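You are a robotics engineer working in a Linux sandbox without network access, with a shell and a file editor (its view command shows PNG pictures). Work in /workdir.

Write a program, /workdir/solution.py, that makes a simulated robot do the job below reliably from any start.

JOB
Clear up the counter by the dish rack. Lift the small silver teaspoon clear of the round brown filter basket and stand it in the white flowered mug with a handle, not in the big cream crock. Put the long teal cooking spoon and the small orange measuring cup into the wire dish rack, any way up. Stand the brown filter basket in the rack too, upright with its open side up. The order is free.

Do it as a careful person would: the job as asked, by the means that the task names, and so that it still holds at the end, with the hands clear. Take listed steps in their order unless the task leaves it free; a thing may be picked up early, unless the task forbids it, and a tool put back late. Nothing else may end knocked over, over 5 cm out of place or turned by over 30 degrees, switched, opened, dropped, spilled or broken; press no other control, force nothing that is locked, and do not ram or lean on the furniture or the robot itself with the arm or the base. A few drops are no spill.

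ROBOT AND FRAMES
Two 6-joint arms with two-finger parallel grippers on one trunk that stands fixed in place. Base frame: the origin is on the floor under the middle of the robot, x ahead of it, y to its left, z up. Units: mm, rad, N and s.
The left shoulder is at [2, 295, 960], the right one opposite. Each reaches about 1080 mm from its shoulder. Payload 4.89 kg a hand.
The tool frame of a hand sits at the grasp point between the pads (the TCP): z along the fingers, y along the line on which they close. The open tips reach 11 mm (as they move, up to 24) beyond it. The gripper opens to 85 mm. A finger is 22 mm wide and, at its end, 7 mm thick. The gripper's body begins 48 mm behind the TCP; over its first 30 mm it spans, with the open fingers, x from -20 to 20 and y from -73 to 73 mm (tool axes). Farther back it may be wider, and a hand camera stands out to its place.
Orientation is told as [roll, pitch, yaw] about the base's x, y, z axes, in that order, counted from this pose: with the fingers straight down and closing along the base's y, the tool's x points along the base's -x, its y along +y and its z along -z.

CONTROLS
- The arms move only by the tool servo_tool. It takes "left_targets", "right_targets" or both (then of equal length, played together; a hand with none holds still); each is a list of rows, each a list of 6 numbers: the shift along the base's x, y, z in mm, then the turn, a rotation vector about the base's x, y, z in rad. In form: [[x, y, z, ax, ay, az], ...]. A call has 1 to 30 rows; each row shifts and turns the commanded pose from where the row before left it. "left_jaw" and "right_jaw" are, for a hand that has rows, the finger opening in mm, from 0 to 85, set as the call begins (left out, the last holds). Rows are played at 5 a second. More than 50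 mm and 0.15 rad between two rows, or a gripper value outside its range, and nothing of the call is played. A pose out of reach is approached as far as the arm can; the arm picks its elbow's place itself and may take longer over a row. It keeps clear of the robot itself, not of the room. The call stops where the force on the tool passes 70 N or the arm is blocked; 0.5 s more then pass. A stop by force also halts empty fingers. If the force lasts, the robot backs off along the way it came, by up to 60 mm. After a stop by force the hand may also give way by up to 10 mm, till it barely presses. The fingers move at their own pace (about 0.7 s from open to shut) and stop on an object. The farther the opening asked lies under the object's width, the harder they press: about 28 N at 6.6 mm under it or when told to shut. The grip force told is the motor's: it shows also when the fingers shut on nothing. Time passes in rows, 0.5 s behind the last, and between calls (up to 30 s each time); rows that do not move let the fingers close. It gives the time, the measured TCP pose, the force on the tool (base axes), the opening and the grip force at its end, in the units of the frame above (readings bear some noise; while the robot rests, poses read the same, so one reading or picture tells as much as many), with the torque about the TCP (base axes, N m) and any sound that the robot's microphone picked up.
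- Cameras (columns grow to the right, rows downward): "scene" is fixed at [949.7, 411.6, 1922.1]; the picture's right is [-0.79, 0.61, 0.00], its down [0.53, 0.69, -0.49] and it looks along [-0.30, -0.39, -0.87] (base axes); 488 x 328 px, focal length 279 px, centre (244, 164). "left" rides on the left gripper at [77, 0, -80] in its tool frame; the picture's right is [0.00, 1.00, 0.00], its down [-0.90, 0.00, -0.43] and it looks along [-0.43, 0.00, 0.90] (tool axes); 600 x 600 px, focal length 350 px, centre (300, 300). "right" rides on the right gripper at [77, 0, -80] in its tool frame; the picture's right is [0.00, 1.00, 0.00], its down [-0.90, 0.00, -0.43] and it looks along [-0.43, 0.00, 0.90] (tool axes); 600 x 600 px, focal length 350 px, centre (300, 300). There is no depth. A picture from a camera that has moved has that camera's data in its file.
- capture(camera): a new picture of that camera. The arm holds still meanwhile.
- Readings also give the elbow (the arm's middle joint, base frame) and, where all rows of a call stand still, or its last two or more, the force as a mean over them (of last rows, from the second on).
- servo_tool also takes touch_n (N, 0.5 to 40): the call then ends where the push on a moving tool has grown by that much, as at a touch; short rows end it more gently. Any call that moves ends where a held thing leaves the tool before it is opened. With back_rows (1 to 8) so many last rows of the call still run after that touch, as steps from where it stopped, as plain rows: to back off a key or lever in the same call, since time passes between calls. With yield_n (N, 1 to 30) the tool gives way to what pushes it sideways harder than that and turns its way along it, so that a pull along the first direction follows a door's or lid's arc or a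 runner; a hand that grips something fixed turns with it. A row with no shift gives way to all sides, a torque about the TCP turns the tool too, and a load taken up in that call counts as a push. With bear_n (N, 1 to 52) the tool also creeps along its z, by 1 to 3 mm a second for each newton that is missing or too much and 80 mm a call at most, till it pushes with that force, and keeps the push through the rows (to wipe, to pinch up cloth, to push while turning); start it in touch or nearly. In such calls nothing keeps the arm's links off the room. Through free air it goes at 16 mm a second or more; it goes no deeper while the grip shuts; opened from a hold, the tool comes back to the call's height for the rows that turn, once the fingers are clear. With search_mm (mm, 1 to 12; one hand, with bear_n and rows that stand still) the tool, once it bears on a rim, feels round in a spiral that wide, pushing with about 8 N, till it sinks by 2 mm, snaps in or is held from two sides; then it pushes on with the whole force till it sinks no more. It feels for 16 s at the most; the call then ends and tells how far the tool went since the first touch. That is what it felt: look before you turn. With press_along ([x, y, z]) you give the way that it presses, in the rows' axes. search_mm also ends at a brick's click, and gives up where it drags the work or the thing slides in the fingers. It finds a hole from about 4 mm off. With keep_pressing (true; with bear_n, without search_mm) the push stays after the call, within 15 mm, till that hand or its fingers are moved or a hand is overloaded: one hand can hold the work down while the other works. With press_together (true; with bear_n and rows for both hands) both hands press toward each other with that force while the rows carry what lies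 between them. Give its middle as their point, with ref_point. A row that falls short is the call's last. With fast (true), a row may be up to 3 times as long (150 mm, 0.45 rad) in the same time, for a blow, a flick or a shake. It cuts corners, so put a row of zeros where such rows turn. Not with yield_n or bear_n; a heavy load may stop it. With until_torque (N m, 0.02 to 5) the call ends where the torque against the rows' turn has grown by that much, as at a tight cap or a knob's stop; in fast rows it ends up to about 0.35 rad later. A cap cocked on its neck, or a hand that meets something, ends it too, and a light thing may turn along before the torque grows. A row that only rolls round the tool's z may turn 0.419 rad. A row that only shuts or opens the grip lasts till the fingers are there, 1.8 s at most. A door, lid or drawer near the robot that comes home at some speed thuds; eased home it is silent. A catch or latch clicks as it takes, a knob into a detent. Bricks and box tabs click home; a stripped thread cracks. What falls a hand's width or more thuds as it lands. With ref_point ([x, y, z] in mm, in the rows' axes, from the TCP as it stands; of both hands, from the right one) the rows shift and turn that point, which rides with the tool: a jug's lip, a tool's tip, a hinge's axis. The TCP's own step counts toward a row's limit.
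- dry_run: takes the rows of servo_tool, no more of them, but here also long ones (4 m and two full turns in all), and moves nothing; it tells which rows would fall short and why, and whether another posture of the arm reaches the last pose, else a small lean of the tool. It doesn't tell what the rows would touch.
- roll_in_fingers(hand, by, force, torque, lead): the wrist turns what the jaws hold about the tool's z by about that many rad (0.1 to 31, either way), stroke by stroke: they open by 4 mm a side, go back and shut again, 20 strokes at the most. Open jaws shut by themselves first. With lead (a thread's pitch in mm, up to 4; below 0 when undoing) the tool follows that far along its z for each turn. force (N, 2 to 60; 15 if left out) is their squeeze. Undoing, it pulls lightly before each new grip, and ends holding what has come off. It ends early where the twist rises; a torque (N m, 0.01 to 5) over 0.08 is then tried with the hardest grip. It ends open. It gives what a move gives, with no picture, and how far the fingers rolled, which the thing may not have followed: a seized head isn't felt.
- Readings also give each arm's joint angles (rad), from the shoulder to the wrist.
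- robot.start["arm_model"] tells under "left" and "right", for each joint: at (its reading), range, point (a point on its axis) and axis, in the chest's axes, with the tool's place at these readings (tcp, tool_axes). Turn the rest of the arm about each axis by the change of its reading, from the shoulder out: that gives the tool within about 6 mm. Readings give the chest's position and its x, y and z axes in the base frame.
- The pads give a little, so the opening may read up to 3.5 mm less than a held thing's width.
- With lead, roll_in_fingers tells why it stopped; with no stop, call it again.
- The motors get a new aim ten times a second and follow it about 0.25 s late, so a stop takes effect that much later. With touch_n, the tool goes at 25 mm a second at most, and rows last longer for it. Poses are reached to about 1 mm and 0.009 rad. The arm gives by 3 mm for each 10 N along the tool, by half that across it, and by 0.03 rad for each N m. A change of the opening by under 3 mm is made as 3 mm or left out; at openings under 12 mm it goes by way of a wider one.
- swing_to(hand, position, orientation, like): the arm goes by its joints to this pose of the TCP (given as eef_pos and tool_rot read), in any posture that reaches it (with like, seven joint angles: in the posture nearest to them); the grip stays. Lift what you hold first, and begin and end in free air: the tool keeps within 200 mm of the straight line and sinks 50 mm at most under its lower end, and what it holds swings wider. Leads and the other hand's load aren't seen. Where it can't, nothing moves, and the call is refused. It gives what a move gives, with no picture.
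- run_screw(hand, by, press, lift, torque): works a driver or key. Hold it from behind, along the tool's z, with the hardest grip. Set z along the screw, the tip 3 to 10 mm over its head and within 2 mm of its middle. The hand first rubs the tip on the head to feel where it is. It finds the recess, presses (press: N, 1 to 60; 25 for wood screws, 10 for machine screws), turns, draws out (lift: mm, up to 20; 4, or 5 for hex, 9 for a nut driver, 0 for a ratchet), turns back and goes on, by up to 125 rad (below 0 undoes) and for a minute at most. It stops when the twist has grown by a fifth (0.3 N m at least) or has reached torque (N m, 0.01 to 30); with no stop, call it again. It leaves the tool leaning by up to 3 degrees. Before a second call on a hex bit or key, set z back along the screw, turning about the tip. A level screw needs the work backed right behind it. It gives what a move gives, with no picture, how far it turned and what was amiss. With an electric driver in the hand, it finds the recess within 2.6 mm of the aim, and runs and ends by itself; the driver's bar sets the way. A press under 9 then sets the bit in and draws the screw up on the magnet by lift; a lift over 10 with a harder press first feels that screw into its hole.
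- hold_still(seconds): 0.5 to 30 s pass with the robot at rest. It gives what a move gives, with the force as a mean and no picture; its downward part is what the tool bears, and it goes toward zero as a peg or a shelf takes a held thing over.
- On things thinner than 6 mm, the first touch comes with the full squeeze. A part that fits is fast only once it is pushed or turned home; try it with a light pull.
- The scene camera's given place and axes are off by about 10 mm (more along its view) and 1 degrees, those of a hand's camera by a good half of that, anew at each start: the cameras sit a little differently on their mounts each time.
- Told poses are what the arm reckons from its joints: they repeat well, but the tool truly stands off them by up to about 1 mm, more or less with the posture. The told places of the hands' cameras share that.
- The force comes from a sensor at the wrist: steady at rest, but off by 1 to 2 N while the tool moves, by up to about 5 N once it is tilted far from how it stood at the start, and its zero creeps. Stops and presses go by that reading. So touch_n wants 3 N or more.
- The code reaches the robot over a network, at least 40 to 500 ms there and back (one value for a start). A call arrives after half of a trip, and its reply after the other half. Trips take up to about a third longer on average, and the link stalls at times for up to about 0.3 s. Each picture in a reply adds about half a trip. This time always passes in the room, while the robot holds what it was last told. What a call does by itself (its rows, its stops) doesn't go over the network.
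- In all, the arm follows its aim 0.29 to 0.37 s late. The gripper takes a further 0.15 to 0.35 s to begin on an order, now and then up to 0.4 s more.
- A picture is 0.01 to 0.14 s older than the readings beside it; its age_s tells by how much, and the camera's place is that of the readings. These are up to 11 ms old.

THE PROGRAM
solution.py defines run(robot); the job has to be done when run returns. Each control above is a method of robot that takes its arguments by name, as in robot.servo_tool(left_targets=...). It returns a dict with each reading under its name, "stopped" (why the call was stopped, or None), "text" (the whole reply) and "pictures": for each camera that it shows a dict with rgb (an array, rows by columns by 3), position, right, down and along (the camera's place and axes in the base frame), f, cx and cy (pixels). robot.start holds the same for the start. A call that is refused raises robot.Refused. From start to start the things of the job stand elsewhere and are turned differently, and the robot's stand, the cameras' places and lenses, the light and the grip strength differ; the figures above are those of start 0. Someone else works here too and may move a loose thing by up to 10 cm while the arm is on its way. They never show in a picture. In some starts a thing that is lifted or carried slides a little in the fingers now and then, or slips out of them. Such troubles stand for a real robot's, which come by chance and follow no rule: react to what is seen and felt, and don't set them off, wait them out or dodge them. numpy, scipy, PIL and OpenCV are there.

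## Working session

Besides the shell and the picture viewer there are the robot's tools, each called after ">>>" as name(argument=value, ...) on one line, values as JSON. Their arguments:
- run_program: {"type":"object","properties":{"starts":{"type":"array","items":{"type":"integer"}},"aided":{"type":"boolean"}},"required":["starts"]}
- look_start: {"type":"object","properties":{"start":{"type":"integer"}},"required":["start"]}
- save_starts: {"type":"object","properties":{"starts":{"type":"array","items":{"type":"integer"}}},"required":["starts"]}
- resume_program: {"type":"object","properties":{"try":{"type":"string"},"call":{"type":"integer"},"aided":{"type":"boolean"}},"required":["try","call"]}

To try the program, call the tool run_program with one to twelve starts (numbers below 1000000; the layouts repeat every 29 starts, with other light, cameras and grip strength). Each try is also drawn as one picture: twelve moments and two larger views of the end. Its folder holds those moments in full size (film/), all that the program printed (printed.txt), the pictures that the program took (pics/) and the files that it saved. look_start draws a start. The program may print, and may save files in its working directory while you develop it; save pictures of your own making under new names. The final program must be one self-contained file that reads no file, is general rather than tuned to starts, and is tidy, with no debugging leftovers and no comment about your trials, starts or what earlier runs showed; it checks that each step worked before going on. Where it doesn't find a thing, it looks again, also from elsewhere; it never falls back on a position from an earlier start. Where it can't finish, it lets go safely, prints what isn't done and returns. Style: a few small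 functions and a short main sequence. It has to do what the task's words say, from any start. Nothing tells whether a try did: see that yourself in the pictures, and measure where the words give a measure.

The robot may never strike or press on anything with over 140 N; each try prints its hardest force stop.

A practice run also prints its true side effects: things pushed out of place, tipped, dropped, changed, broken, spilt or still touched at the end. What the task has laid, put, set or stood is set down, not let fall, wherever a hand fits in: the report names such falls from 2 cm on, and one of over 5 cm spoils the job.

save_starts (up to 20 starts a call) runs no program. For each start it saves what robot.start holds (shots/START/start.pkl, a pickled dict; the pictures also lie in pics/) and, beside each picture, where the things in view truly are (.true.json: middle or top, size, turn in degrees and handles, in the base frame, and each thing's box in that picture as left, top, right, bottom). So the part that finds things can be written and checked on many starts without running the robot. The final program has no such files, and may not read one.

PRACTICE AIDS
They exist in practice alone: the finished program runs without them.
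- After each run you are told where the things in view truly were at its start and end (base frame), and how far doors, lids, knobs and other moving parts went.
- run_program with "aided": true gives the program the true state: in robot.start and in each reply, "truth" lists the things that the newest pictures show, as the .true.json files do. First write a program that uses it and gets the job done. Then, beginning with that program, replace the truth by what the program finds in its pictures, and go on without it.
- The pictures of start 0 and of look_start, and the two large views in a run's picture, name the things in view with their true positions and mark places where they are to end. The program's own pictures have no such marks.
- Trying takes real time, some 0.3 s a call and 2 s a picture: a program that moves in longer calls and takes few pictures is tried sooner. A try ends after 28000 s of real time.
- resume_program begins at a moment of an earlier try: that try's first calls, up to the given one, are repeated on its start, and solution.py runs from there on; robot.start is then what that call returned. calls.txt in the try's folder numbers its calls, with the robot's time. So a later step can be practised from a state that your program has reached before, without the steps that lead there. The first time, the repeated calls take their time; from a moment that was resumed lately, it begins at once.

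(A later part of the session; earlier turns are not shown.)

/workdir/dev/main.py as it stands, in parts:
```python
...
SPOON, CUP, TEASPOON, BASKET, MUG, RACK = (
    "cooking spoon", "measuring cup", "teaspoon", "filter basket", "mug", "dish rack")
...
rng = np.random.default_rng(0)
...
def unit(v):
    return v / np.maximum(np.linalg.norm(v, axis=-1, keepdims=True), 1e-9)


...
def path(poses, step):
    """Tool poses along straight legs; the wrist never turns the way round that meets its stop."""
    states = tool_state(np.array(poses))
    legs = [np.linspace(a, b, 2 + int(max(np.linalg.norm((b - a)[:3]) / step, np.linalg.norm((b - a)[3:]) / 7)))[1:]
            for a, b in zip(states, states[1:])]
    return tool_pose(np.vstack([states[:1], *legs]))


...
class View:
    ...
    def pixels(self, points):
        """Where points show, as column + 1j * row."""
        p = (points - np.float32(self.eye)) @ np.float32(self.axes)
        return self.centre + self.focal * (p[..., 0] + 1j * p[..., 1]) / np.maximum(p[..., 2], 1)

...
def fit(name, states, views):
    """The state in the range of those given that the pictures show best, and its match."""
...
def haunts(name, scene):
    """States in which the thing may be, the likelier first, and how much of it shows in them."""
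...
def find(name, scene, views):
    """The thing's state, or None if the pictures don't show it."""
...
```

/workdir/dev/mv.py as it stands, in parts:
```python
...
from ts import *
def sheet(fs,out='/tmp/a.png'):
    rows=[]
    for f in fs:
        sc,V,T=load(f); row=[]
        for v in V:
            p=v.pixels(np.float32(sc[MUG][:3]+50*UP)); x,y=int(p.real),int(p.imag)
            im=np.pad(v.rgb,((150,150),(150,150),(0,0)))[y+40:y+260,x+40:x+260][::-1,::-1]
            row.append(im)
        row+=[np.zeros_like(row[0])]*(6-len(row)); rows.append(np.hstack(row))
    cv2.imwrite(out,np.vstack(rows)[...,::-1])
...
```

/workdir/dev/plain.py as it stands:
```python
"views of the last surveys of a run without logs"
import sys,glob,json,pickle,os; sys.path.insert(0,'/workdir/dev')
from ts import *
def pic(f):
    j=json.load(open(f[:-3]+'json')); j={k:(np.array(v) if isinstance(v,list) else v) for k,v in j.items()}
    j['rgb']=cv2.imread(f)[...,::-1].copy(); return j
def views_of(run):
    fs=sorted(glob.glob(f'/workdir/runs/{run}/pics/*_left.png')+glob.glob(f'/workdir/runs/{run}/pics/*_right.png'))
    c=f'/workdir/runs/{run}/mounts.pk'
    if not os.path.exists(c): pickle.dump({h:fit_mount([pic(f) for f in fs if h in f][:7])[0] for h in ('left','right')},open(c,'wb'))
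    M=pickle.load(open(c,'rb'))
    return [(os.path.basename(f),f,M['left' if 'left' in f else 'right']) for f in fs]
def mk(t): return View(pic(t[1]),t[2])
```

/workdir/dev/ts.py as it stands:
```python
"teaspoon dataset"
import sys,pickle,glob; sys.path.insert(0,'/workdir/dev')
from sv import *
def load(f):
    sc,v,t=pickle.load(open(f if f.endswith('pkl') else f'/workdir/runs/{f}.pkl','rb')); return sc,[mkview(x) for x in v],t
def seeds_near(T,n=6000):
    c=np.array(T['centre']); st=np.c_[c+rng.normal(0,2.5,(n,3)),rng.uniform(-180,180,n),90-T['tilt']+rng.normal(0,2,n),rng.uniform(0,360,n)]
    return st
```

>>> run_program(starts=[269,270,271,272,273,274,275,276])

```text
start 269: the program ran to its end; ended at 742 s after 256 calls; force stops 0; side effects: none; picture: runs/036_start269/film.png
truly, at the start (base frame, mm): teaspoon middle [810.0, -141.0, 969.0], turned 180.0 degrees; mug middle [790.0, -328.0, 948.0], turned -54.0 degrees; cooking spoon middle [645.0, 97.0, 911.0], turned -177.0 degrees; dish rack top [855.0, 135.0, 911.0], turned 180.0 degrees; coffee filter basket middle [810.0, -140.0, 933.0], turned 180.0 degrees; quarter cup measure middle [604.0, -165.0, 918.0], turned -161.0 degrees
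truly, at the end (base frame, mm): teaspoon middle [802.0, -316.0, 969.0], turned 92.0 degrees; mug middle [790.0, -328.0, 948.0], turned -54.0 degrees; cooking spoon middle [867.0, 201.0, 919.0], turned -83.0 degrees; dish rack top [858.0, 132.0, 911.0], turned -179.0 degrees; coffee filter basket middle [781.0, 76.0, 945.0], turned 175.0 degrees; quarter cup measure middle [870.0, 120.0, 930.0], turned -128.0 degrees; glass cupboard left door middle [838.0, -326.0, 1459.0], turned to 0.0 degrees (shut 0.0, open 95.0); peppercorns jar middle [615.0, -620.0, 943.0], turned -150.0 degrees
truly, parts that move: glass cupboard left door turns from 0 (shut) to 95 (open) degrees: 0 at the start, 0 to 0 on the way, 0 at the end; towel drawer slides from 0 (shut) to 402 (open) mm: -0 at the start, -0 to -0 on the way, -0 at the end
cooking spoon: it slipped out of the fingers
cooking spoon: it slipped out of the fingers
done

start 270: the program ran to its end; ended at 885 s after 256 calls; force stops 0; side effects: none; picture: runs/036_start270/film.png
truly, at the start (base frame, mm): teaspoon middle [910.0, -192.0, 969.0], turned 180.0 degrees; mug middle [890.0, -415.0, 948.0], turned 107.0 degrees; cooking spoon middle [745.0, 47.0, 911.0], turned -177.0 degrees; dish rack top [955.0, 85.0, 911.0], turned 180.0 degrees; coffee filter basket middle [910.0, -190.0, 933.0], turned 180.0 degrees; quarter cup measure middle [719.0, -271.0, 918.0], turned 127.0 degrees
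truly, at the end (base frame, mm): mug middle [890.0, -415.0, 948.0], turned 107.0 degrees; cooking spoon middle [942.0, 161.0, 919.0], turned -89.0 degrees; dish rack top [955.0, 85.0, 911.0], turned -180.0 degrees; coffee filter basket middle [879.0, 27.0, 945.0], turned 161.0 degrees; quarter cup measure middle [965.0, 75.0, 930.0], turned 176.0 degrees
truly, parts that move: glass cupboard left door turns from 0 (shut) to 95 (open) degrees: 0 at the start, 0 to 0 on the way, 0 at the end; towel drawer slides from 0 (shut) to 402 (open) mm: -0 at the start, -0 to -0 on the way, -0 at the end
cooking spoon: it slipped out of the fingers
cooking spoon: it slipped out of the fingers
done

start 271: the program ran to its end; ended at 1563 s after 530 calls; force stops 0; side effects: none; picture: runs/036_start271/film.png
truly, at the start (base frame, mm): teaspoon middle [860.0, -142.0, 969.0], turned 180.0 degrees; mug middle [766.0, -444.0, 948.0], turned 22.0 degrees; cooking spoon middle [695.0, 97.0, 911.0], turned -177.0 degrees; dish rack top [905.0, 135.0, 911.0], turned 180.0 degrees; coffee filter basket middle [860.0, -140.0, 933.0], turned 180.0 degrees; quarter cup measure middle [664.0, -284.0, 918.0], turned 153.0 degrees
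truly, at the end (base frame, mm): teaspoon middle [835.0, 96.0, 959.0], turned 10.0 degrees; mug middle [766.0, -444.0, 948.0], turned 22.0 degrees; cooking spoon middle [893.0, 200.0, 919.0], turned -83.0 degrees; dish rack top [905.0, 135.0, 911.0], turned 180.0 degrees; coffee filter basket middle [826.0, 78.0, 945.0], turned 152.0 degrees; quarter cup measure middle [912.0, 126.0, 930.0], turned -167.0 degrees
truly, parts that move: glass cupboard left door turns from 0 (shut) to 95 (open) degrees: 0 at the start, 0 to 0 on the way, 0 at the end; towel drawer slides from 0 (shut) to 402 (open) mm: -0 at the start, -0 to -0 on the way, -0 at the end
teaspoon: it slipped out of the fingers
teaspoon: it is no longer where it was
teaspoon: it is no longer where it was
teaspoon: it is no longer where it was
teaspoon: it is no longer where it was
filter basket: the fingers did not get hold of it
teaspoon: there is no free way
teaspoon: the teaspoon was not found
not done: teaspoon

start 272: the program ran to its end; ended at 641 s after 208 calls; force stops 0; side effects: none; picture: runs/036_start272/film.png
truly, at the start (base frame, mm): teaspoon middle [910.0, -141.0, 969.0], turned 180.0 degrees; mug middle [768.0, -423.0, 948.0], turned -156.0 degrees; cooking spoon middle [745.0, 97.0, 911.0], turned -177.0 degrees; dish rack top [955.0, 135.0, 911.0], turned 180.0 degrees; coffee filter basket middle [910.0, -140.0, 933.0], turned 180.0 degrees; quarter cup measure middle [847.0, -260.0, 918.0], turned 110.0 degrees
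truly, at the end (base frame, mm): teaspoon middle [801.0, -413.0, 965.0], turned 101.0 degrees; mug middle [768.0, -423.0, 948.0], turned -156.0 degrees; cooking spoon middle [940.0, 199.0, 919.0], turned -83.0 degrees; coffee filter basket middle [878.0, 76.0, 945.0], turned 174.0 degrees; quarter cup measure middle [957.0, 122.0, 930.0], turned 142.0 degrees
truly, parts that move: glass cupboard left door turns from 0 (shut) to 95 (open) degrees: 0 at the start, 0 to 0 on the way, 0 at the end
done

start 273: the program ran to its end; ended at 639 s after 208 calls; force stops 0; side effects: none; picture: runs/036_start273/film.png
truly, at the start (base frame, mm): teaspoon middle [860.0, -141.0, 969.0], turned 180.0 degrees; mug middle [784.0, -358.0, 948.0], turned -109.0 degrees; cooking spoon middle [695.0, 97.0, 911.0], turned -177.0 degrees; dish rack top [905.0, 135.0, 911.0], turned 180.0 degrees; coffee filter basket middle [860.0, -140.0, 933.0], turned 180.0 degrees; quarter cup measure middle [751.0, -223.0, 918.0], turned -44.0 degrees
truly, at the end (base frame, mm): teaspoon middle [802.0, -333.0, 964.0], turned 114.0 degrees; mug middle [784.0, -358.0, 948.0], turned -109.0 degrees; cooking spoon middle [893.0, 202.0, 919.0], turned -83.0 degrees; dish rack top [905.0, 135.0, 911.0], turned -180.0 degrees; coffee filter basket middle [827.0, 78.0, 945.0], turned 159.0 degrees; quarter cup measure middle [915.0, 126.0, 930.0], turned -34.0 degrees
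truly, parts that move: glass cupboard left door turns from 0 (shut) to 95 (open) degrees: 0 at the start, 0 to 0 on the way, 0 at the end
done

start 274: the program ran to its end; ended at 655 s after 208 calls; force stops 0; side effects: none; picture: runs/036_start274/film.png
truly, at the start (base frame, mm): teaspoon middle [860.0, -192.0, 969.0], turned 180.0 degrees; mug middle [811.0, -469.0, 948.0], turned 109.0 degrees; cooking spoon middle [695.0, 47.0, 911.0], turned -177.0 degrees; dish rack top [905.0, 85.0, 911.0], turned 180.0 degrees; coffee filter basket middle [860.0, -190.0, 933.0], turned 180.0 degrees; quarter cup measure middle [708.0, -218.0, 918.0], turned 1.0 degrees
truly, at the end (base frame, mm): teaspoon middle [832.0, -488.0, 966.0], turned 58.0 degrees; mug middle [811.0, -469.0, 948.0], turned 109.0 degrees; cooking spoon middle [892.0, 153.0, 919.0], turned -84.0 degrees; dish rack top [905.0, 85.0, 911.0], turned 180.0 degrees; coffee filter basket middle [825.0, 24.0, 945.0], turned 154.0 degrees; quarter cup measure middle [914.0, 72.0, 930.0], turned 67.0 degrees
truly, parts that move: glass cupboard left door turns from 0 (shut) to 95 (open) degrees: 0 at the start, 0 to 0 on the way, 0 at the end; glass cupboard right door turns from 0 (shut) to 95 (open) degrees: 0 at the start, 0 to 0 on the way, 0 at the end
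done

start 275: the program ran to its end; ended at 630 s after 208 calls; force stops 0; side effects: none; picture: runs/036_start275/film.png
truly, at the start (base frame, mm): teaspoon middle [860.0, -91.0, 969.0], turned 180.0 degrees; mug middle [725.0, -396.0, 948.0], turned -172.0 degrees; cooking spoon middle [695.0, 147.0, 911.0], turned -177.0 degrees; dish rack top [905.0, 185.0, 911.0], turned 180.0 degrees; coffee filter basket middle [860.0, -90.0, 933.0], turned 180.0 degrees; quarter cup measure middle [714.0, -154.0, 918.0], turned 5.0 degrees
truly, at the end (base frame, mm): teaspoon middle [753.0, -387.0, 966.0], turned 178.0 degrees; mug middle [725.0, -396.0, 948.0], turned -172.0 degrees; cooking spoon middle [909.0, 265.0, 919.0], turned -88.0 degrees; coffee filter basket middle [833.0, 133.0, 945.0], turned -174.0 degrees; quarter cup measure middle [907.0, 179.0, 930.0], turned 57.0 degrees; peppercorns jar middle [665.0, -570.0, 943.0], turned -150.0 degrees
truly, parts that move: glass cupboard left door turns from 0 (shut) to 95 (open) degrees: 0 at the start, 0 to 0 on the way, 0 at the end; glass cupboard right door turns from 0 (shut) to 95 (open) degrees: 0 at the start, 0 to 0 on the way, 0 at the end
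done

start 276: the program ran to its end; ended at 626 s after 208 calls; force stops 0; side effects: none; picture: runs/036_start276/film.png
truly, at the start (base frame, mm): teaspoon middle [860.0, -92.0, 969.0], turned 180.0 degrees; mug middle [812.0, -269.0, 948.0], turned 40.0 degrees; cooking spoon middle [695.0, 147.0, 911.0], turned -177.0 degrees; dish rack top [905.0, 185.0, 911.0], turned 180.0 degrees; coffee filter basket middle [860.0, -90.0, 933.0], turned 180.0 degrees; quarter cup measure middle [658.0, -73.0, 918.0], turned -103.0 degrees
truly, at the end (base frame, mm): teaspoon middle [811.0, -274.0, 966.0], turned 86.0 degrees; mug middle [812.0, -269.0, 948.0], turned 40.0 degrees; cooking spoon middle [894.0, 255.0, 919.0], turned -83.0 degrees; dish rack top [905.0, 185.0, 911.0], turned 180.0 degrees; coffee filter basket middle [830.0, 132.0, 945.0], turned -162.0 degrees; quarter cup measure middle [905.0, 177.0, 930.0], turned -72.0 degrees; peppercorns jar middle [665.0, -570.0, 943.0], turned -150.0 degrees
truly, parts that move: glass cupboard left door turns from 0 (shut) to 95 (open) degrees: 0 at the start, 0 to 0 on the way, 0 at the end; towel drawer slides from 0 (shut) to 402 (open) mm: -0 at the start, -0 to -0 on the way, -0 at the end
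done
```

```bash
cd /workdir && R=runs/036_start271; ls $R/pics/*.png | xargs -n1 basename | sed 's/.png//' | tr '\n' ' '; echo; head -c 600 $R/calls.txt; cat dev/last.py; cat dev/why.py | head -30
```

```text
000_left 000_right 000_scene 002_left 004_left 007_left 009_left 011_left 014_left 018_right 021_right 023_right 026_right 028_right 030_right 034_left 036_left 039_left 043_right 045_right 047_right 055_right 072_left 074_left 076_left 080_right 082_right 084_right 091_left 108_left 110_left 112_left 115_right 118_right 120_right 126_left 134_right 137_right 147_left 149_left 152_left 155_right 157_right 159_right 165_right 173_left 175_left 177_left 180_right 182_right 184_right 188_right 190_right 192_right 195_left 197_left 199_left 202_right 204_right 207_right 213_right 217_left 219_left 221_left 224_right 226_right 229_right 233_right 235_right 237_right 240_left 242_left 244_left 247_right 249_right 251_right 257_right 261_left 263_left 265_left 268_right 270_right 272_right 276_right 278_right 280_right 283_left 285_left 287_left 290_right 292_right 294_right 300_right 304_left 306_left 308_left 311_right 313_right 315_right 319_right 321_right 323_right 326_left 328_left 330_left 333_right 335_right 337_right 343_right 347_left 349_left 351_left 354_right 356_right 358_right 362_right 364_right 366_right 369_left 371_left 373_left 376_right 378_right 380_right 384_right 386_right 388_right 393_right 399_left 401_left 403_left 406_right 408_right 410_right 414_right 416_right 418_right 421_left 423_left 425_left 428_right 431_right 433_right 436_right 438_right 440_right 445_right 458_left 460_left 462_left 465_right 467_right 469_right 473_right 475_right 477_right 480_left 482_left 484_left 487_right 489_right 491_right 494_left 496_left 498_left 502_right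 504_right 506_right 509_right 511_right 513_right 516_left 518_left 520_left 523_right 525_right 527_right 531_right 533_right 535_right 538_left 540_left 542_left 545_right 547_right 549_right 553_right 555_right 557_right 560_left 562_left 564_left 567_right 569_right 571_right 574_right 576_right 578_right 
1 1.4 s servo_tool
2 1.5 s capture
3 4.4 s servo_tool
4 4.5 s capture
5 9.1 s servo_tool
6 9.2 s capture
7 12.1 s servo_tool
8 12.2 s capture
9 13.8 s servo_tool
10 13.9 s capture
11 15.4 s servo_tool
12 15.5 s capture
13 21.5 s servo_tool
14 25.6 s servo_tool
15 25.7 s capture
16 28.6 s servo_tool
17 28.7 s capture
18 33.4 s servo_tool
19 33.5 s capture
20 36.4 s servo_tool
21 36.5 s capture
22 38.1 s servo_tool
23 38.2 s capture
24 39.7 s servo_tool
25 39.8 s capture
26 44.5 s servo_tool
27 47.3 s servo_tool
28 47.5 s capture
29 49.3 s servo_tool
30 49.4 s capture
31 51.5 s servo_tool
32 51."last right/left survey pictures of runs, side by side"
import sys,glob,cv2,numpy as np
rows=[]
for d in sys.argv[1:]:
    r=sorted(glob.glob(d+'/pics/*_right.png'))[-2]; l=sorted(glob.glob(d+'/pics/*_left.png'))[-2]
    im=np.hstack([cv2.imread(f)[:345][::-1,::-1] for f in (l,r)]).copy()
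    cv2.putText(im,d[-8:],(5,20),0,0.7,(0,255,255),2); rows.append(im)
cv2.imwrite('/tmp/last.png',np.vstack(rows))
import sys; sys.path.insert(0,'/workdir/dev')
from sim import *
def terms(room,hand,poses,jaw,load=None):
    balls, (arm, spare) = hand_balls(jaw), arm_posture(hand, poses)
    centres = carry(poses, balls[:, :3])
    above = centres[..., 2] - COUNTER + 18 * (balls[:, 3] < 5)
    g=((np.minimum(room.distance(centres), above) - balls[:, 3]) * balls[:, 4])
    out=[g.min(-1),g.argmin(-1),room.distance(arm).min(axis=-1) - 45, arm[..., 2].min(axis=-1) - COUNTER - 75, spare]
    if load is not None: out.append(0.8*room.distance(carry(poses, load)).min(axis=-1))
    return np.c_[tool_state(poses),np.array(out).T]
if __name__=='__main__':
    s=int(sys.argv[1]); n=[x for x in JOB if x[:2]==sys.argv[2]][0]
    sc=scene_of(s); rb=Rb(s); H=[Hand(rb,'left'),Hand(rb,'right')]
    h=H[n!=SPOON]; g,c=plan_grasp(h,n,sc); P=thing_pose(sc[n])@g; G=plan_place(h,n,sc,g); j=GRIPS[n].jaw; L=load_of(n,g); full,rest=Room(sc),Room(sc,n)
    print(hand_balls(j)[[0,2,9,18,19,20,30,31,32,33,34]])
    for leg in (45,105,150):
      for back in (0,55):
        r=shift([0*UP,45*UP,leg*UP,150*UP-back*X])@G
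        print(leg,back); print(terms(rest,h,path(r,25),j,L))
```

View /workdir/runs/036_start271/film.png

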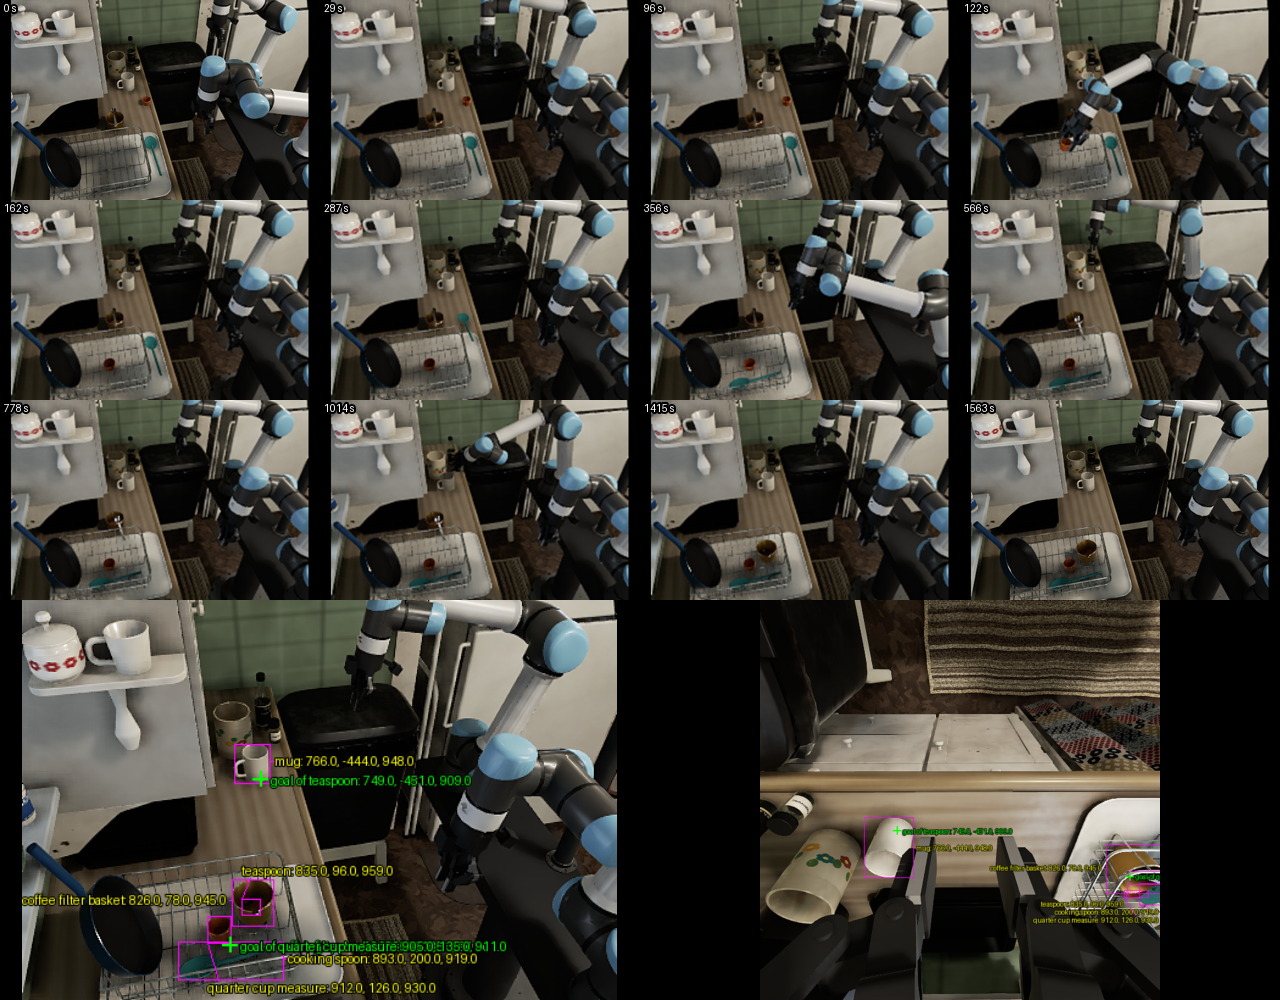

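```bash
cd /workdir && cat > /tmp/m.py <<'E'
import sys; sys.path.insert(0,'/workdir/dev')
from plain import *
L={t[0][:3]:t for t in views_of('036_start271')}
def crop(k,c,r=75,z=2):
    v=mk(L[k]); p=v.pixels(np.float32(c)); x,y=int(p.real),int(p.imag)
    im=np.pad(pic(L[k][1])['rgb'],((300,300),(300,300),(0,0)))[y+300-r:y+300+r,x+300-r:x+300+r][::-1,::-1]
    im=cv2.resize(im,(300,300),interpolation=cv2.INTER_CUBIC); cv2.putText(im,k,(5,20),0,0.6,(255,255,0),2); return im
c=[860,-125,960]
rows=[[crop(k,c) for k in ('173','177','180','182')],[crop('213',c,170),crop('257',c,170),crop('300',c,170),crop('343',c,170)],[crop(k,c) for k in ('399','403','406','408')]]
cv2.imwrite('/tmp/a.png',np.vstack([np.hstack(r) for r in rows])[...,::-1])
E
python3 /tmp/m.py; sed -n 148,162p runs/036_start271/calls.txt
```

```text
148 434.1 s servo_tool
149 436.9 s servo_tool
150 437.0 s capture
151 439.1 s servo_tool
152 439.2 s capture
153 441.3 s servo_tool
154 441.4 s capture
155 444.3 s servo_tool
156 477.1 s servo_tool
157 477.2 s capture
158 479.4 s servo_tool
159 479.5 s capture
160 481.8 s servo_tool
161 481.9 s capture
162 485.2 s servo_tool
```

View /tmp/a.png

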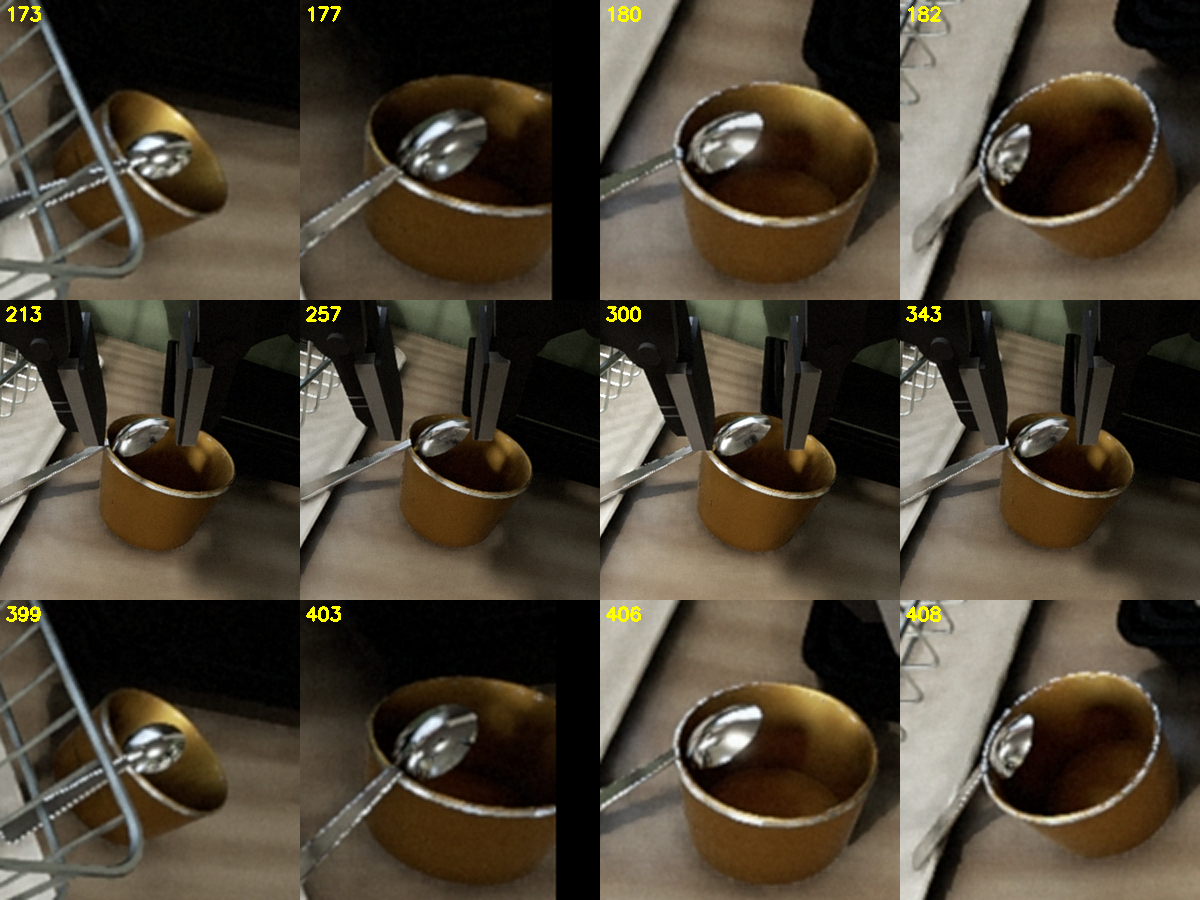

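```bash
cd /workdir && grep -H "slipped" runs/*/printed.txt | sed 's/: it slipped.*//; s/runs.//; s/.printed.txt//' | tr '\n' ';'; echo; cat dev/inject.py; for f in runs/*/log.txt; do grep -B2 -H "left the tool" $f | cut -c1-200; done | cut -c6- | tail -60
```

```text
009_start0:cooking spoon;011_start0:cooking spoon;011_start2:cooking spoon;013_start0:cooking spoon;013_start10:filter basket;013_start11:cooking spoon;013_start11:cooking spoon;013_start11:cooking spoon;013_start11:cooking spoon;019_start104:teaspoon;019_start104:teaspoon;019_start104:teaspoon;021_start113:cooking spoon;024_start203:cooking spoon;024_start207:cooking spoon;026_start211:cooking spoon;026_start215:cooking spoon;027_start217:cooking spoon;030_start231:filter basket;031_start234:cooking spoon;031_start236:filter basket;036_start269:cooking spoon;036_start269:cooking spoon;036_start270:cooking spoon;036_start270:cooking spoon;036_start271:teaspoon;

# ---- dev only: open the jaws once on the way, to practise the recovery
import os
_DROP, _NOW, _R = set(DROPS), [None], []
_put_away = put_away
def put_away(hands, name, *a):
    _NOW[0] = name
    if not _R: _R.append(np.random.default_rng(int(hands[0].robot.start["pictures"]["left"]["rgb"].sum())))
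    return _put_away(hands, name, *a)
_travel = Hand.travel
def _t(self, room, goal):
    if self.load is not None and _NOW[0] in _DROP and room.height > 0:
        _DROP.discard(_NOW[0]); poses = path([self.pose, goal], 10); k = _R[0].integers(len(poses)); w = self.width
        self.move(poses[k]); self.let_go(min(85, w + 14)); self.grip(0); log("INJECTED", _NOW[0], k, len(poses))
        raise Trouble("injected drop")
    return _travel(self, room, goal)
Hand.travel = _t
012_start10/log.txt-  10 l 24  23.8 [684.7  86.6 944.9   0.2 -18.9 -87.2] F [-0.1, 1.1, -0.2] w 12.0 41.9 
012_start10/log.txt-   spot ([304.65, 164.68], 12069)
012_start10/log.txt:  12 l 24  27.3 [686.2 110.8 944.3  -0.3 -18.7 -87.2] F [-0.6, 1.4, 0.3] w 0.0 33.8 stopped in row 14 (left hand): the held thing left the tool; the comma

012_start10/log.txt-  61 l 24  126.9 [686.7  70.6 943.5  -0.1  -9.1 -87. ] F [-0.3, 0.5, -0.2] w 12.0 42.0 
012_start10/log.txt-   spot ([303.8, 166.11], 12476)
012_start10/log.txt:  63 l 24  130.0 [686.5  68.8 942.8  -0.2  -9.1 -87. ] F [-0.2, 0.5, 0.2] w 0.0 33.6 stopped in row 12 (left hand): the held thing left the tool; the comma
012_start11/log.txt-  46 l 1  96.3 [735.8  87.4 944.2  -0.2 -11.8 -87. ] F [-0.3, -0.5, -0.5] w 11.9 20.1 
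012_start11/log.txt-   spot ([304.16, 163.78], 13393)
012_start11/log.txt:  48 l 24  99.5 [735.5  77.2 945.7  -0.  -12.  -87. ] F [-0.6, -0.6, 0.1] w 0.0 17.0 stopped in row 12 (left hand): the held thing left the tool; the comma
012_start2/log.txt-  14 l 24  41.0 [685.7 136.7 944.8   0.1 -19.1 -86.6] F [0.3, 0.3, -1.8] w 12.0 30.8 
012_start2/log.txt-   spot ([283.35, 159.49], 13552)
012_start2/log.txt:  16 l 24  47.3 [685.9 136.4 944.9   0.2 -18.9 -86.8] F [0.0, -1.0, -0.8] w 0.0 24.4 stopped in row 24 (left hand): the held thing left the tool; the comma
012_start9/log.txt-  45 l 1 {'left_jaw': 0} 108.9 [743.   38.4 938.2  -0.1 -12.1 -87. ] F [-0.3, -0.2, 2.2] w 0.0 32.7 
012_start9/log.txt-PHI 12 short 14.052368404343511
012_start9/log.txt:  46 l 1  110.0 [741.4  38.6 951.7  -0.1 -12.1 -87. ] F [0.0, 0.0, -0.3] w 0.0 34.4 stopped in row 1 (left hand): the held thing left the tool; the comman
013_start0/log.txt-pick_up [ 5.2 -3.1 -0. ] t 0.4
013_start0/log.txt-plan_place [903.6 205.2 931.5  25.9  -7.9  -8.5] t 0.7
013_start0/log.txt:  49 l 15  104.1 [ 846.9  183.3 1069.1   20.6   -9.4  -23.5] F [-0.2, 0.3, -0.2] w 0.0 21.2 stopped in row 12 (left hand): the held thing left the tool; the comma
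013_start10/log.txt-pick_up [-0.7 -0.1 -1.6] t 0.4
013_start10/log.txt-plan_place [807.7 116.2 975.4   6.2 -15.7  23.5] t 2.5
013_start10/log.txt:  139 r 9  374.1 [ 752.1  116.6 1114.     6.   -16.3   23.2] F [0.3, -0.6, -0.5] w 0.0 29.9 stopped in row 9 (right hand): the held thing left the tool; the comma
013_start11/log.txt-  46 l 1  96.5 [740.4  92.6 934.2 -13.1 -15.4 -88.3] F [0.2, -1.3, 3.9] w 21.2 0.0 
013_start11/log.txt-  47 l 1 {'left_jaw': 0} 97.8 [740.2  92.7 933.8 -13.1 -15.5 -88.2] F [-1.0, -0.3, 4.2] w 11.9 20.4 
013_start11/log.txt:  48 l 11  100.1 [ 742.2   90.8 1049.   -13.   -14.9  -88.2] F [0.5, -0.6, -0.1] w 0.0 16.5 stopped in row 9 (left hand): the held thing left the tool; the comman

013_start11/log.txt-  70 l 1  160.7 [743.8 114.7 934.6 -13.3 -17.6 -84.8] F [-0.9, -0.6, 4.4] w 20.9 0.1 
013_start11/log.txt-  71 l 1 {'left_jaw': 0} 162.1 [744.  114.8 933.9 -13.2 -17.7 -84.7] F [-0.1, -0.6, 3.8] w 11.9 21.4 
013_start11/log.txt:  72 l 11  164.0 [ 737.1  111.2 1012.5  -13.1  -18.2  -85.3] F [-0.1, -0.6, 0.4] w 0.0 16.8 stopped in row 8 (left hand): the held thing left the tool; the comman

013_start11/log.txt-pick_up [ 5.5 -3.   2.3] t 0.4
013_start11/log.txt-plan_place [952.  209.  930.2  32.5 -18.7 -11.2] t 0.7
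013_start11/log.txt:  97 l 15  230.1 [ 789.6  140.1 1067.8    0.2  -20.6  -65.1] F [-0.2, -1.1, 1.0] w 0.0 16.8 stopped in row 5 (left hand): the held thing left the tool; the comman heard: thud

013_start11/log.txt-  118 l 1  288.2 [751.2 145.1 935.5 -16.3 -23.7 -97.3] F [-0.2, -0.7, 5.0] w 20.9 0.2 
013_start11/log.txt-  119 l 1 {'left_jaw': 0} 289.5 [751.2 145.1 934.3 -16.3 -23.8 -97.3] F [0.4, -0.5, 3.9] w 11.6 20.5 
013_start11/log.txt:  120 l 11  291.5 [ 744.   142.4 1015.4  -16.   -22.8  -97.3] F [0.0, -0.7, 1.0] w 0.0 17.1 stopped in row 8 (left hand): the held thing left the tool; the comman
019_start104/log.txt-  74 r 1  719.5 [ 718.7 -358.5  923.7   -1.    -0.1  -88.9] F [-1.3, -0.9, 5.9] w 25.9 0.5 
019_start104/log.txt-  75 r 1 {'right_jaw': 0} 720.8 [ 718.3 -358.5  924.1   -0.9   -0.   -88.9] F [-1.7, -1.2, 7.0] w 14.4 28.5 
019_start104/log.txt:  76 r 19  722.5 [ 717.1 -359.2  991.    -0.9   -0.   -88.9] F [-0.8, -1.1, 0.8] w 0.0 23.4 stopped in row 6 (right hand): the held thing left the tool; the comma

019_start104/log.txt-  98 r 1  794.0 [ 715.3 -366.1  924.2   -3.9   -0.1  -89.8] F [-0.6, -1.3, 5.6] w 25.9 0.4 
019_start104/log.txt-  99 r 1 {'right_jaw': 0} 795.9 [ 714.8 -366.   924.6   -3.8   -0.   -89.7] F [-1.4, -1.2, 5.9] w 14.4 28.5 
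019_start104/log.txt:  100 r 19  798.3 [ 715.6 -365.8 1035.1   -3.8   -0.1  -89.7] F [-0.2, -1.2, 0.3] w 0.0 23.0 stopped in row 10 (right hand): the held thing left the tool; the comm

019_start104/log.txt-saved overmug 13
019_start104/log.txt-check_hold TROUBLE the arm fell short
019_start104/log.txt:  179 r 30 {'touch_n': 12} 1058.8 [ 660.4 -410.6 1166.3  -20.8   16.7   28.2] F [-0.2, -1.7, 0.7] w 0.0 23.3 stopped in row 30 (right hand): the held thing left the tool; the
021_start113/log.txt-pick_up [ 6.1 -1.3  0.2] t 0.4
021_start113/log.txt-plan_place [ 646.9 -100.2  952.5    1.2  -19.2  -87.2] t 3.1
021_start113/log.txt:  77 l 8  210.3 [ 646.8  -99.2 1024.5    1.1  -19.4  -87.5] F [0.1, 0.4, -0.1] w 0.0 25.0 stopped in row 8 (left hand): the held thing left the tool; the comman heard: thud
026_start211/log.txt-  104 l 1  303.6 [651.3 -94.8 929.6  -0.1   0.1 -84.2] F [0.0, -0.5, 0.1] w 20.7 0.0 
026_start211/log.txt-  105 l 1 {'left_jaw': 0} 305.0 [651.3 -94.8 929.5  -0.1   0.1 -84.2] F [-0.1, -0.6, -0.3] w 11.8 21.9 
026_start211/log.txt:  106 l 18  307.4 [ 653.1  -94.5 1036.1   -2.    -2.8  -84.2] F [-0.2, -0.6, -0.9] w 0.0 17.4 stopped in row 9 (left hand): the held thing left the tool; the comman
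026_start215/log.txt-pick_up [ 8.6 -3.5  0.1] t 0.3
026_start215/log.txt-plan_place [ 693.2 -102.3  955.     1.2  -18.8  -86.7] t 2.6
026_start215/log.txt:  77 l 8  228.7 [693.1 -80.3 996.3   1.  -18.6 -86.7] F [0.5, 0.1, 0.9] w 0.0 30.4 stopped in row 7 (left hand): the held thing left the tool; the comman
027_start217/log.txt-pick_up [-1.2 -0.6  0. ] t 0.3
027_start217/log.txt-plan_place [907.5 251.3 921.8   0.7  -7.5   7.2] t 1.3
027_start217/log.txt:  107 l 16  308.9 [ 906.8  251.7 1172.    -2.8  -25.4    7.5] F [1.1, 0.1, -1.3] w 0.0 18.9 stopped in row 16 (left hand): the held thing left the tool; the comma heard: thud
```

```bash
cd /workdir && cat > /tmp/m.py <<'E'
import sys,time; sys.path.insert(0,'/workdir/dev')
from plain import *
np.set_printoptions(precision=0,suppress=True,linewidth=200)
L={t[0][:3]:t for t in views_of('036_start271')}
def propped(middle,radius,rim,floor,spread,roll,count):
    ring=unit(rng.normal(size=(2,count,2)))
    foot=np.c_[middle[:2]+rng.uniform(*spread,(count,1))*ring[0],np.full(count,floor)]
    way=np.c_[middle[:2]+radius*ring[1],np.full(count,rim)]-foot
    x,y,z=(unit(way)*rng.choice([-1,1],(count,1))).T
    st=np.c_[foot+67.5*unit(way),np.degrees([np.arctan2(y,x),np.arccos(z)]).T,rng.choice([0,180],count)+rng.normal(0,roll,count)]
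    return st[np.linalg.norm(way,axis=1)<125]
for ks in (('173','175','177','180','182','184'),('217','219','221','224','226','229'),('347','349','351','354','356','358'),('399','401','403','406','408','410'),('421','423','425','428','431','433'),('458','460','462','465','467','469')):
    V=[mk(L[k]) for k in ks]; sc={RACK:np.array([945,135,900,0,0,0.])}
    sc[BASKET]=b=find(BASKET,sc,V); print(ks[0],b)
    for st,sh in haunts(TEASPOON,sc):
        s,m=fit(TEASPOON,st,V); print('   ',len(st),s,'%.2f'%m)
    for fl in (903,):
      for rep in range(2):
        t=time.time(); st=propped(b,47,b[2]+35,fl,(50,160),10,200000); s,m=fit(TEASPOON,st,V); print('  out',len(st),s,'%.2f'%m,round(time.time()-t))
E
python3 /tmp/m.py
```

```text
173 [ 861. -140.  931. -140.    2.  180.]
    15000 [ 874. -160.  959.  106.   87.  180.] 0.03
    15000 [ 823. -123.  956.  169.   44.   31.] 0.16
    250000 [ 798. -504.  899.  158.   93.  180.] 0.10
  out 96392 [840. -77. 948. 100. 130. -13.] 0.30 2
  out 96068 [840. -77. 948. 100. 130. -13.] 0.30 3
217 [ 861. -140.  931. -129.    1.  180.]
    15000 [ 875. -161.  965.   94.   88.  180.] 0.03
    15000 [ 826. -145.  946.  164.   37.  164.] 0.17
    250000 [ 915. -286.  903.   88.   93.  180.] 0.08
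  out 95959 [839. -77. 948. 102. 129. -13.] 0.28 2
  out 96374 [839. -77. 948. 102. 129. -13.] 0.28 3
347 [ 861. -140.  931. -128.    2.  180.]
    15000 [ 875. -159.  963.   95.   87.  180.] 0.04
    15000 [ 827. -148.  946.  158.   39.  169.] 0.17
    250000 [ 798. -505.  901.  156.   93.  180.] 0.12
  out 95871 [841. -77. 948. 100. 130. -13.] 0.30 3
  out 95758 [841. -77. 948. 100. 130. -12.] 0.30 3
399 [ 861. -140.  930.  215.    2.  180.]
    15000 [ 882. -152.  965.   83.   93.  180.] 0.01
    15000 [ 824. -151.  952.  159.   41.  -11.] 0.16
    250000 [ 798. -504.  902.  157.   93.  180.] 0.11
  out 96597 [837. -78. 948. 114. 129.  -5.] 0.33 3
  out 96404 [837. -78. 948. 114. 129.  -5.] 0.33 3
421 [ 861. -140.  931.  -33.   -2.  180.]
    15000 [ 882. -161.  961.   77.   93.  180.] 0.05
    15000 [ 824. -145.  953. -166.   42.   29.] 0.14
    250000 [ 921. -286.  904.   91.   92.  180.] 0.09
  out 95940 [837. -78. 948. 114. 128.  -4.] 0.27 3
  out 96500 [839. -80. 945. 114. 125. 164.] 0.21 3
458 [827.  80. 943. -86.   2. 180.]
    15000 [831. 101. 972.  82.  87. 180.] 0.07
    15000 [839.  98. 956. 105.  51.  -6.] 0.18
    250000 [ 798. -505.  899.  158.   93.  180.] 0.11
  out 80710 [891.  47. 942.  23. 128.  -6.] 0.18 3
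  out 81077 [891.  47. 942.  23. 128.  -6.] 0.18 3
```

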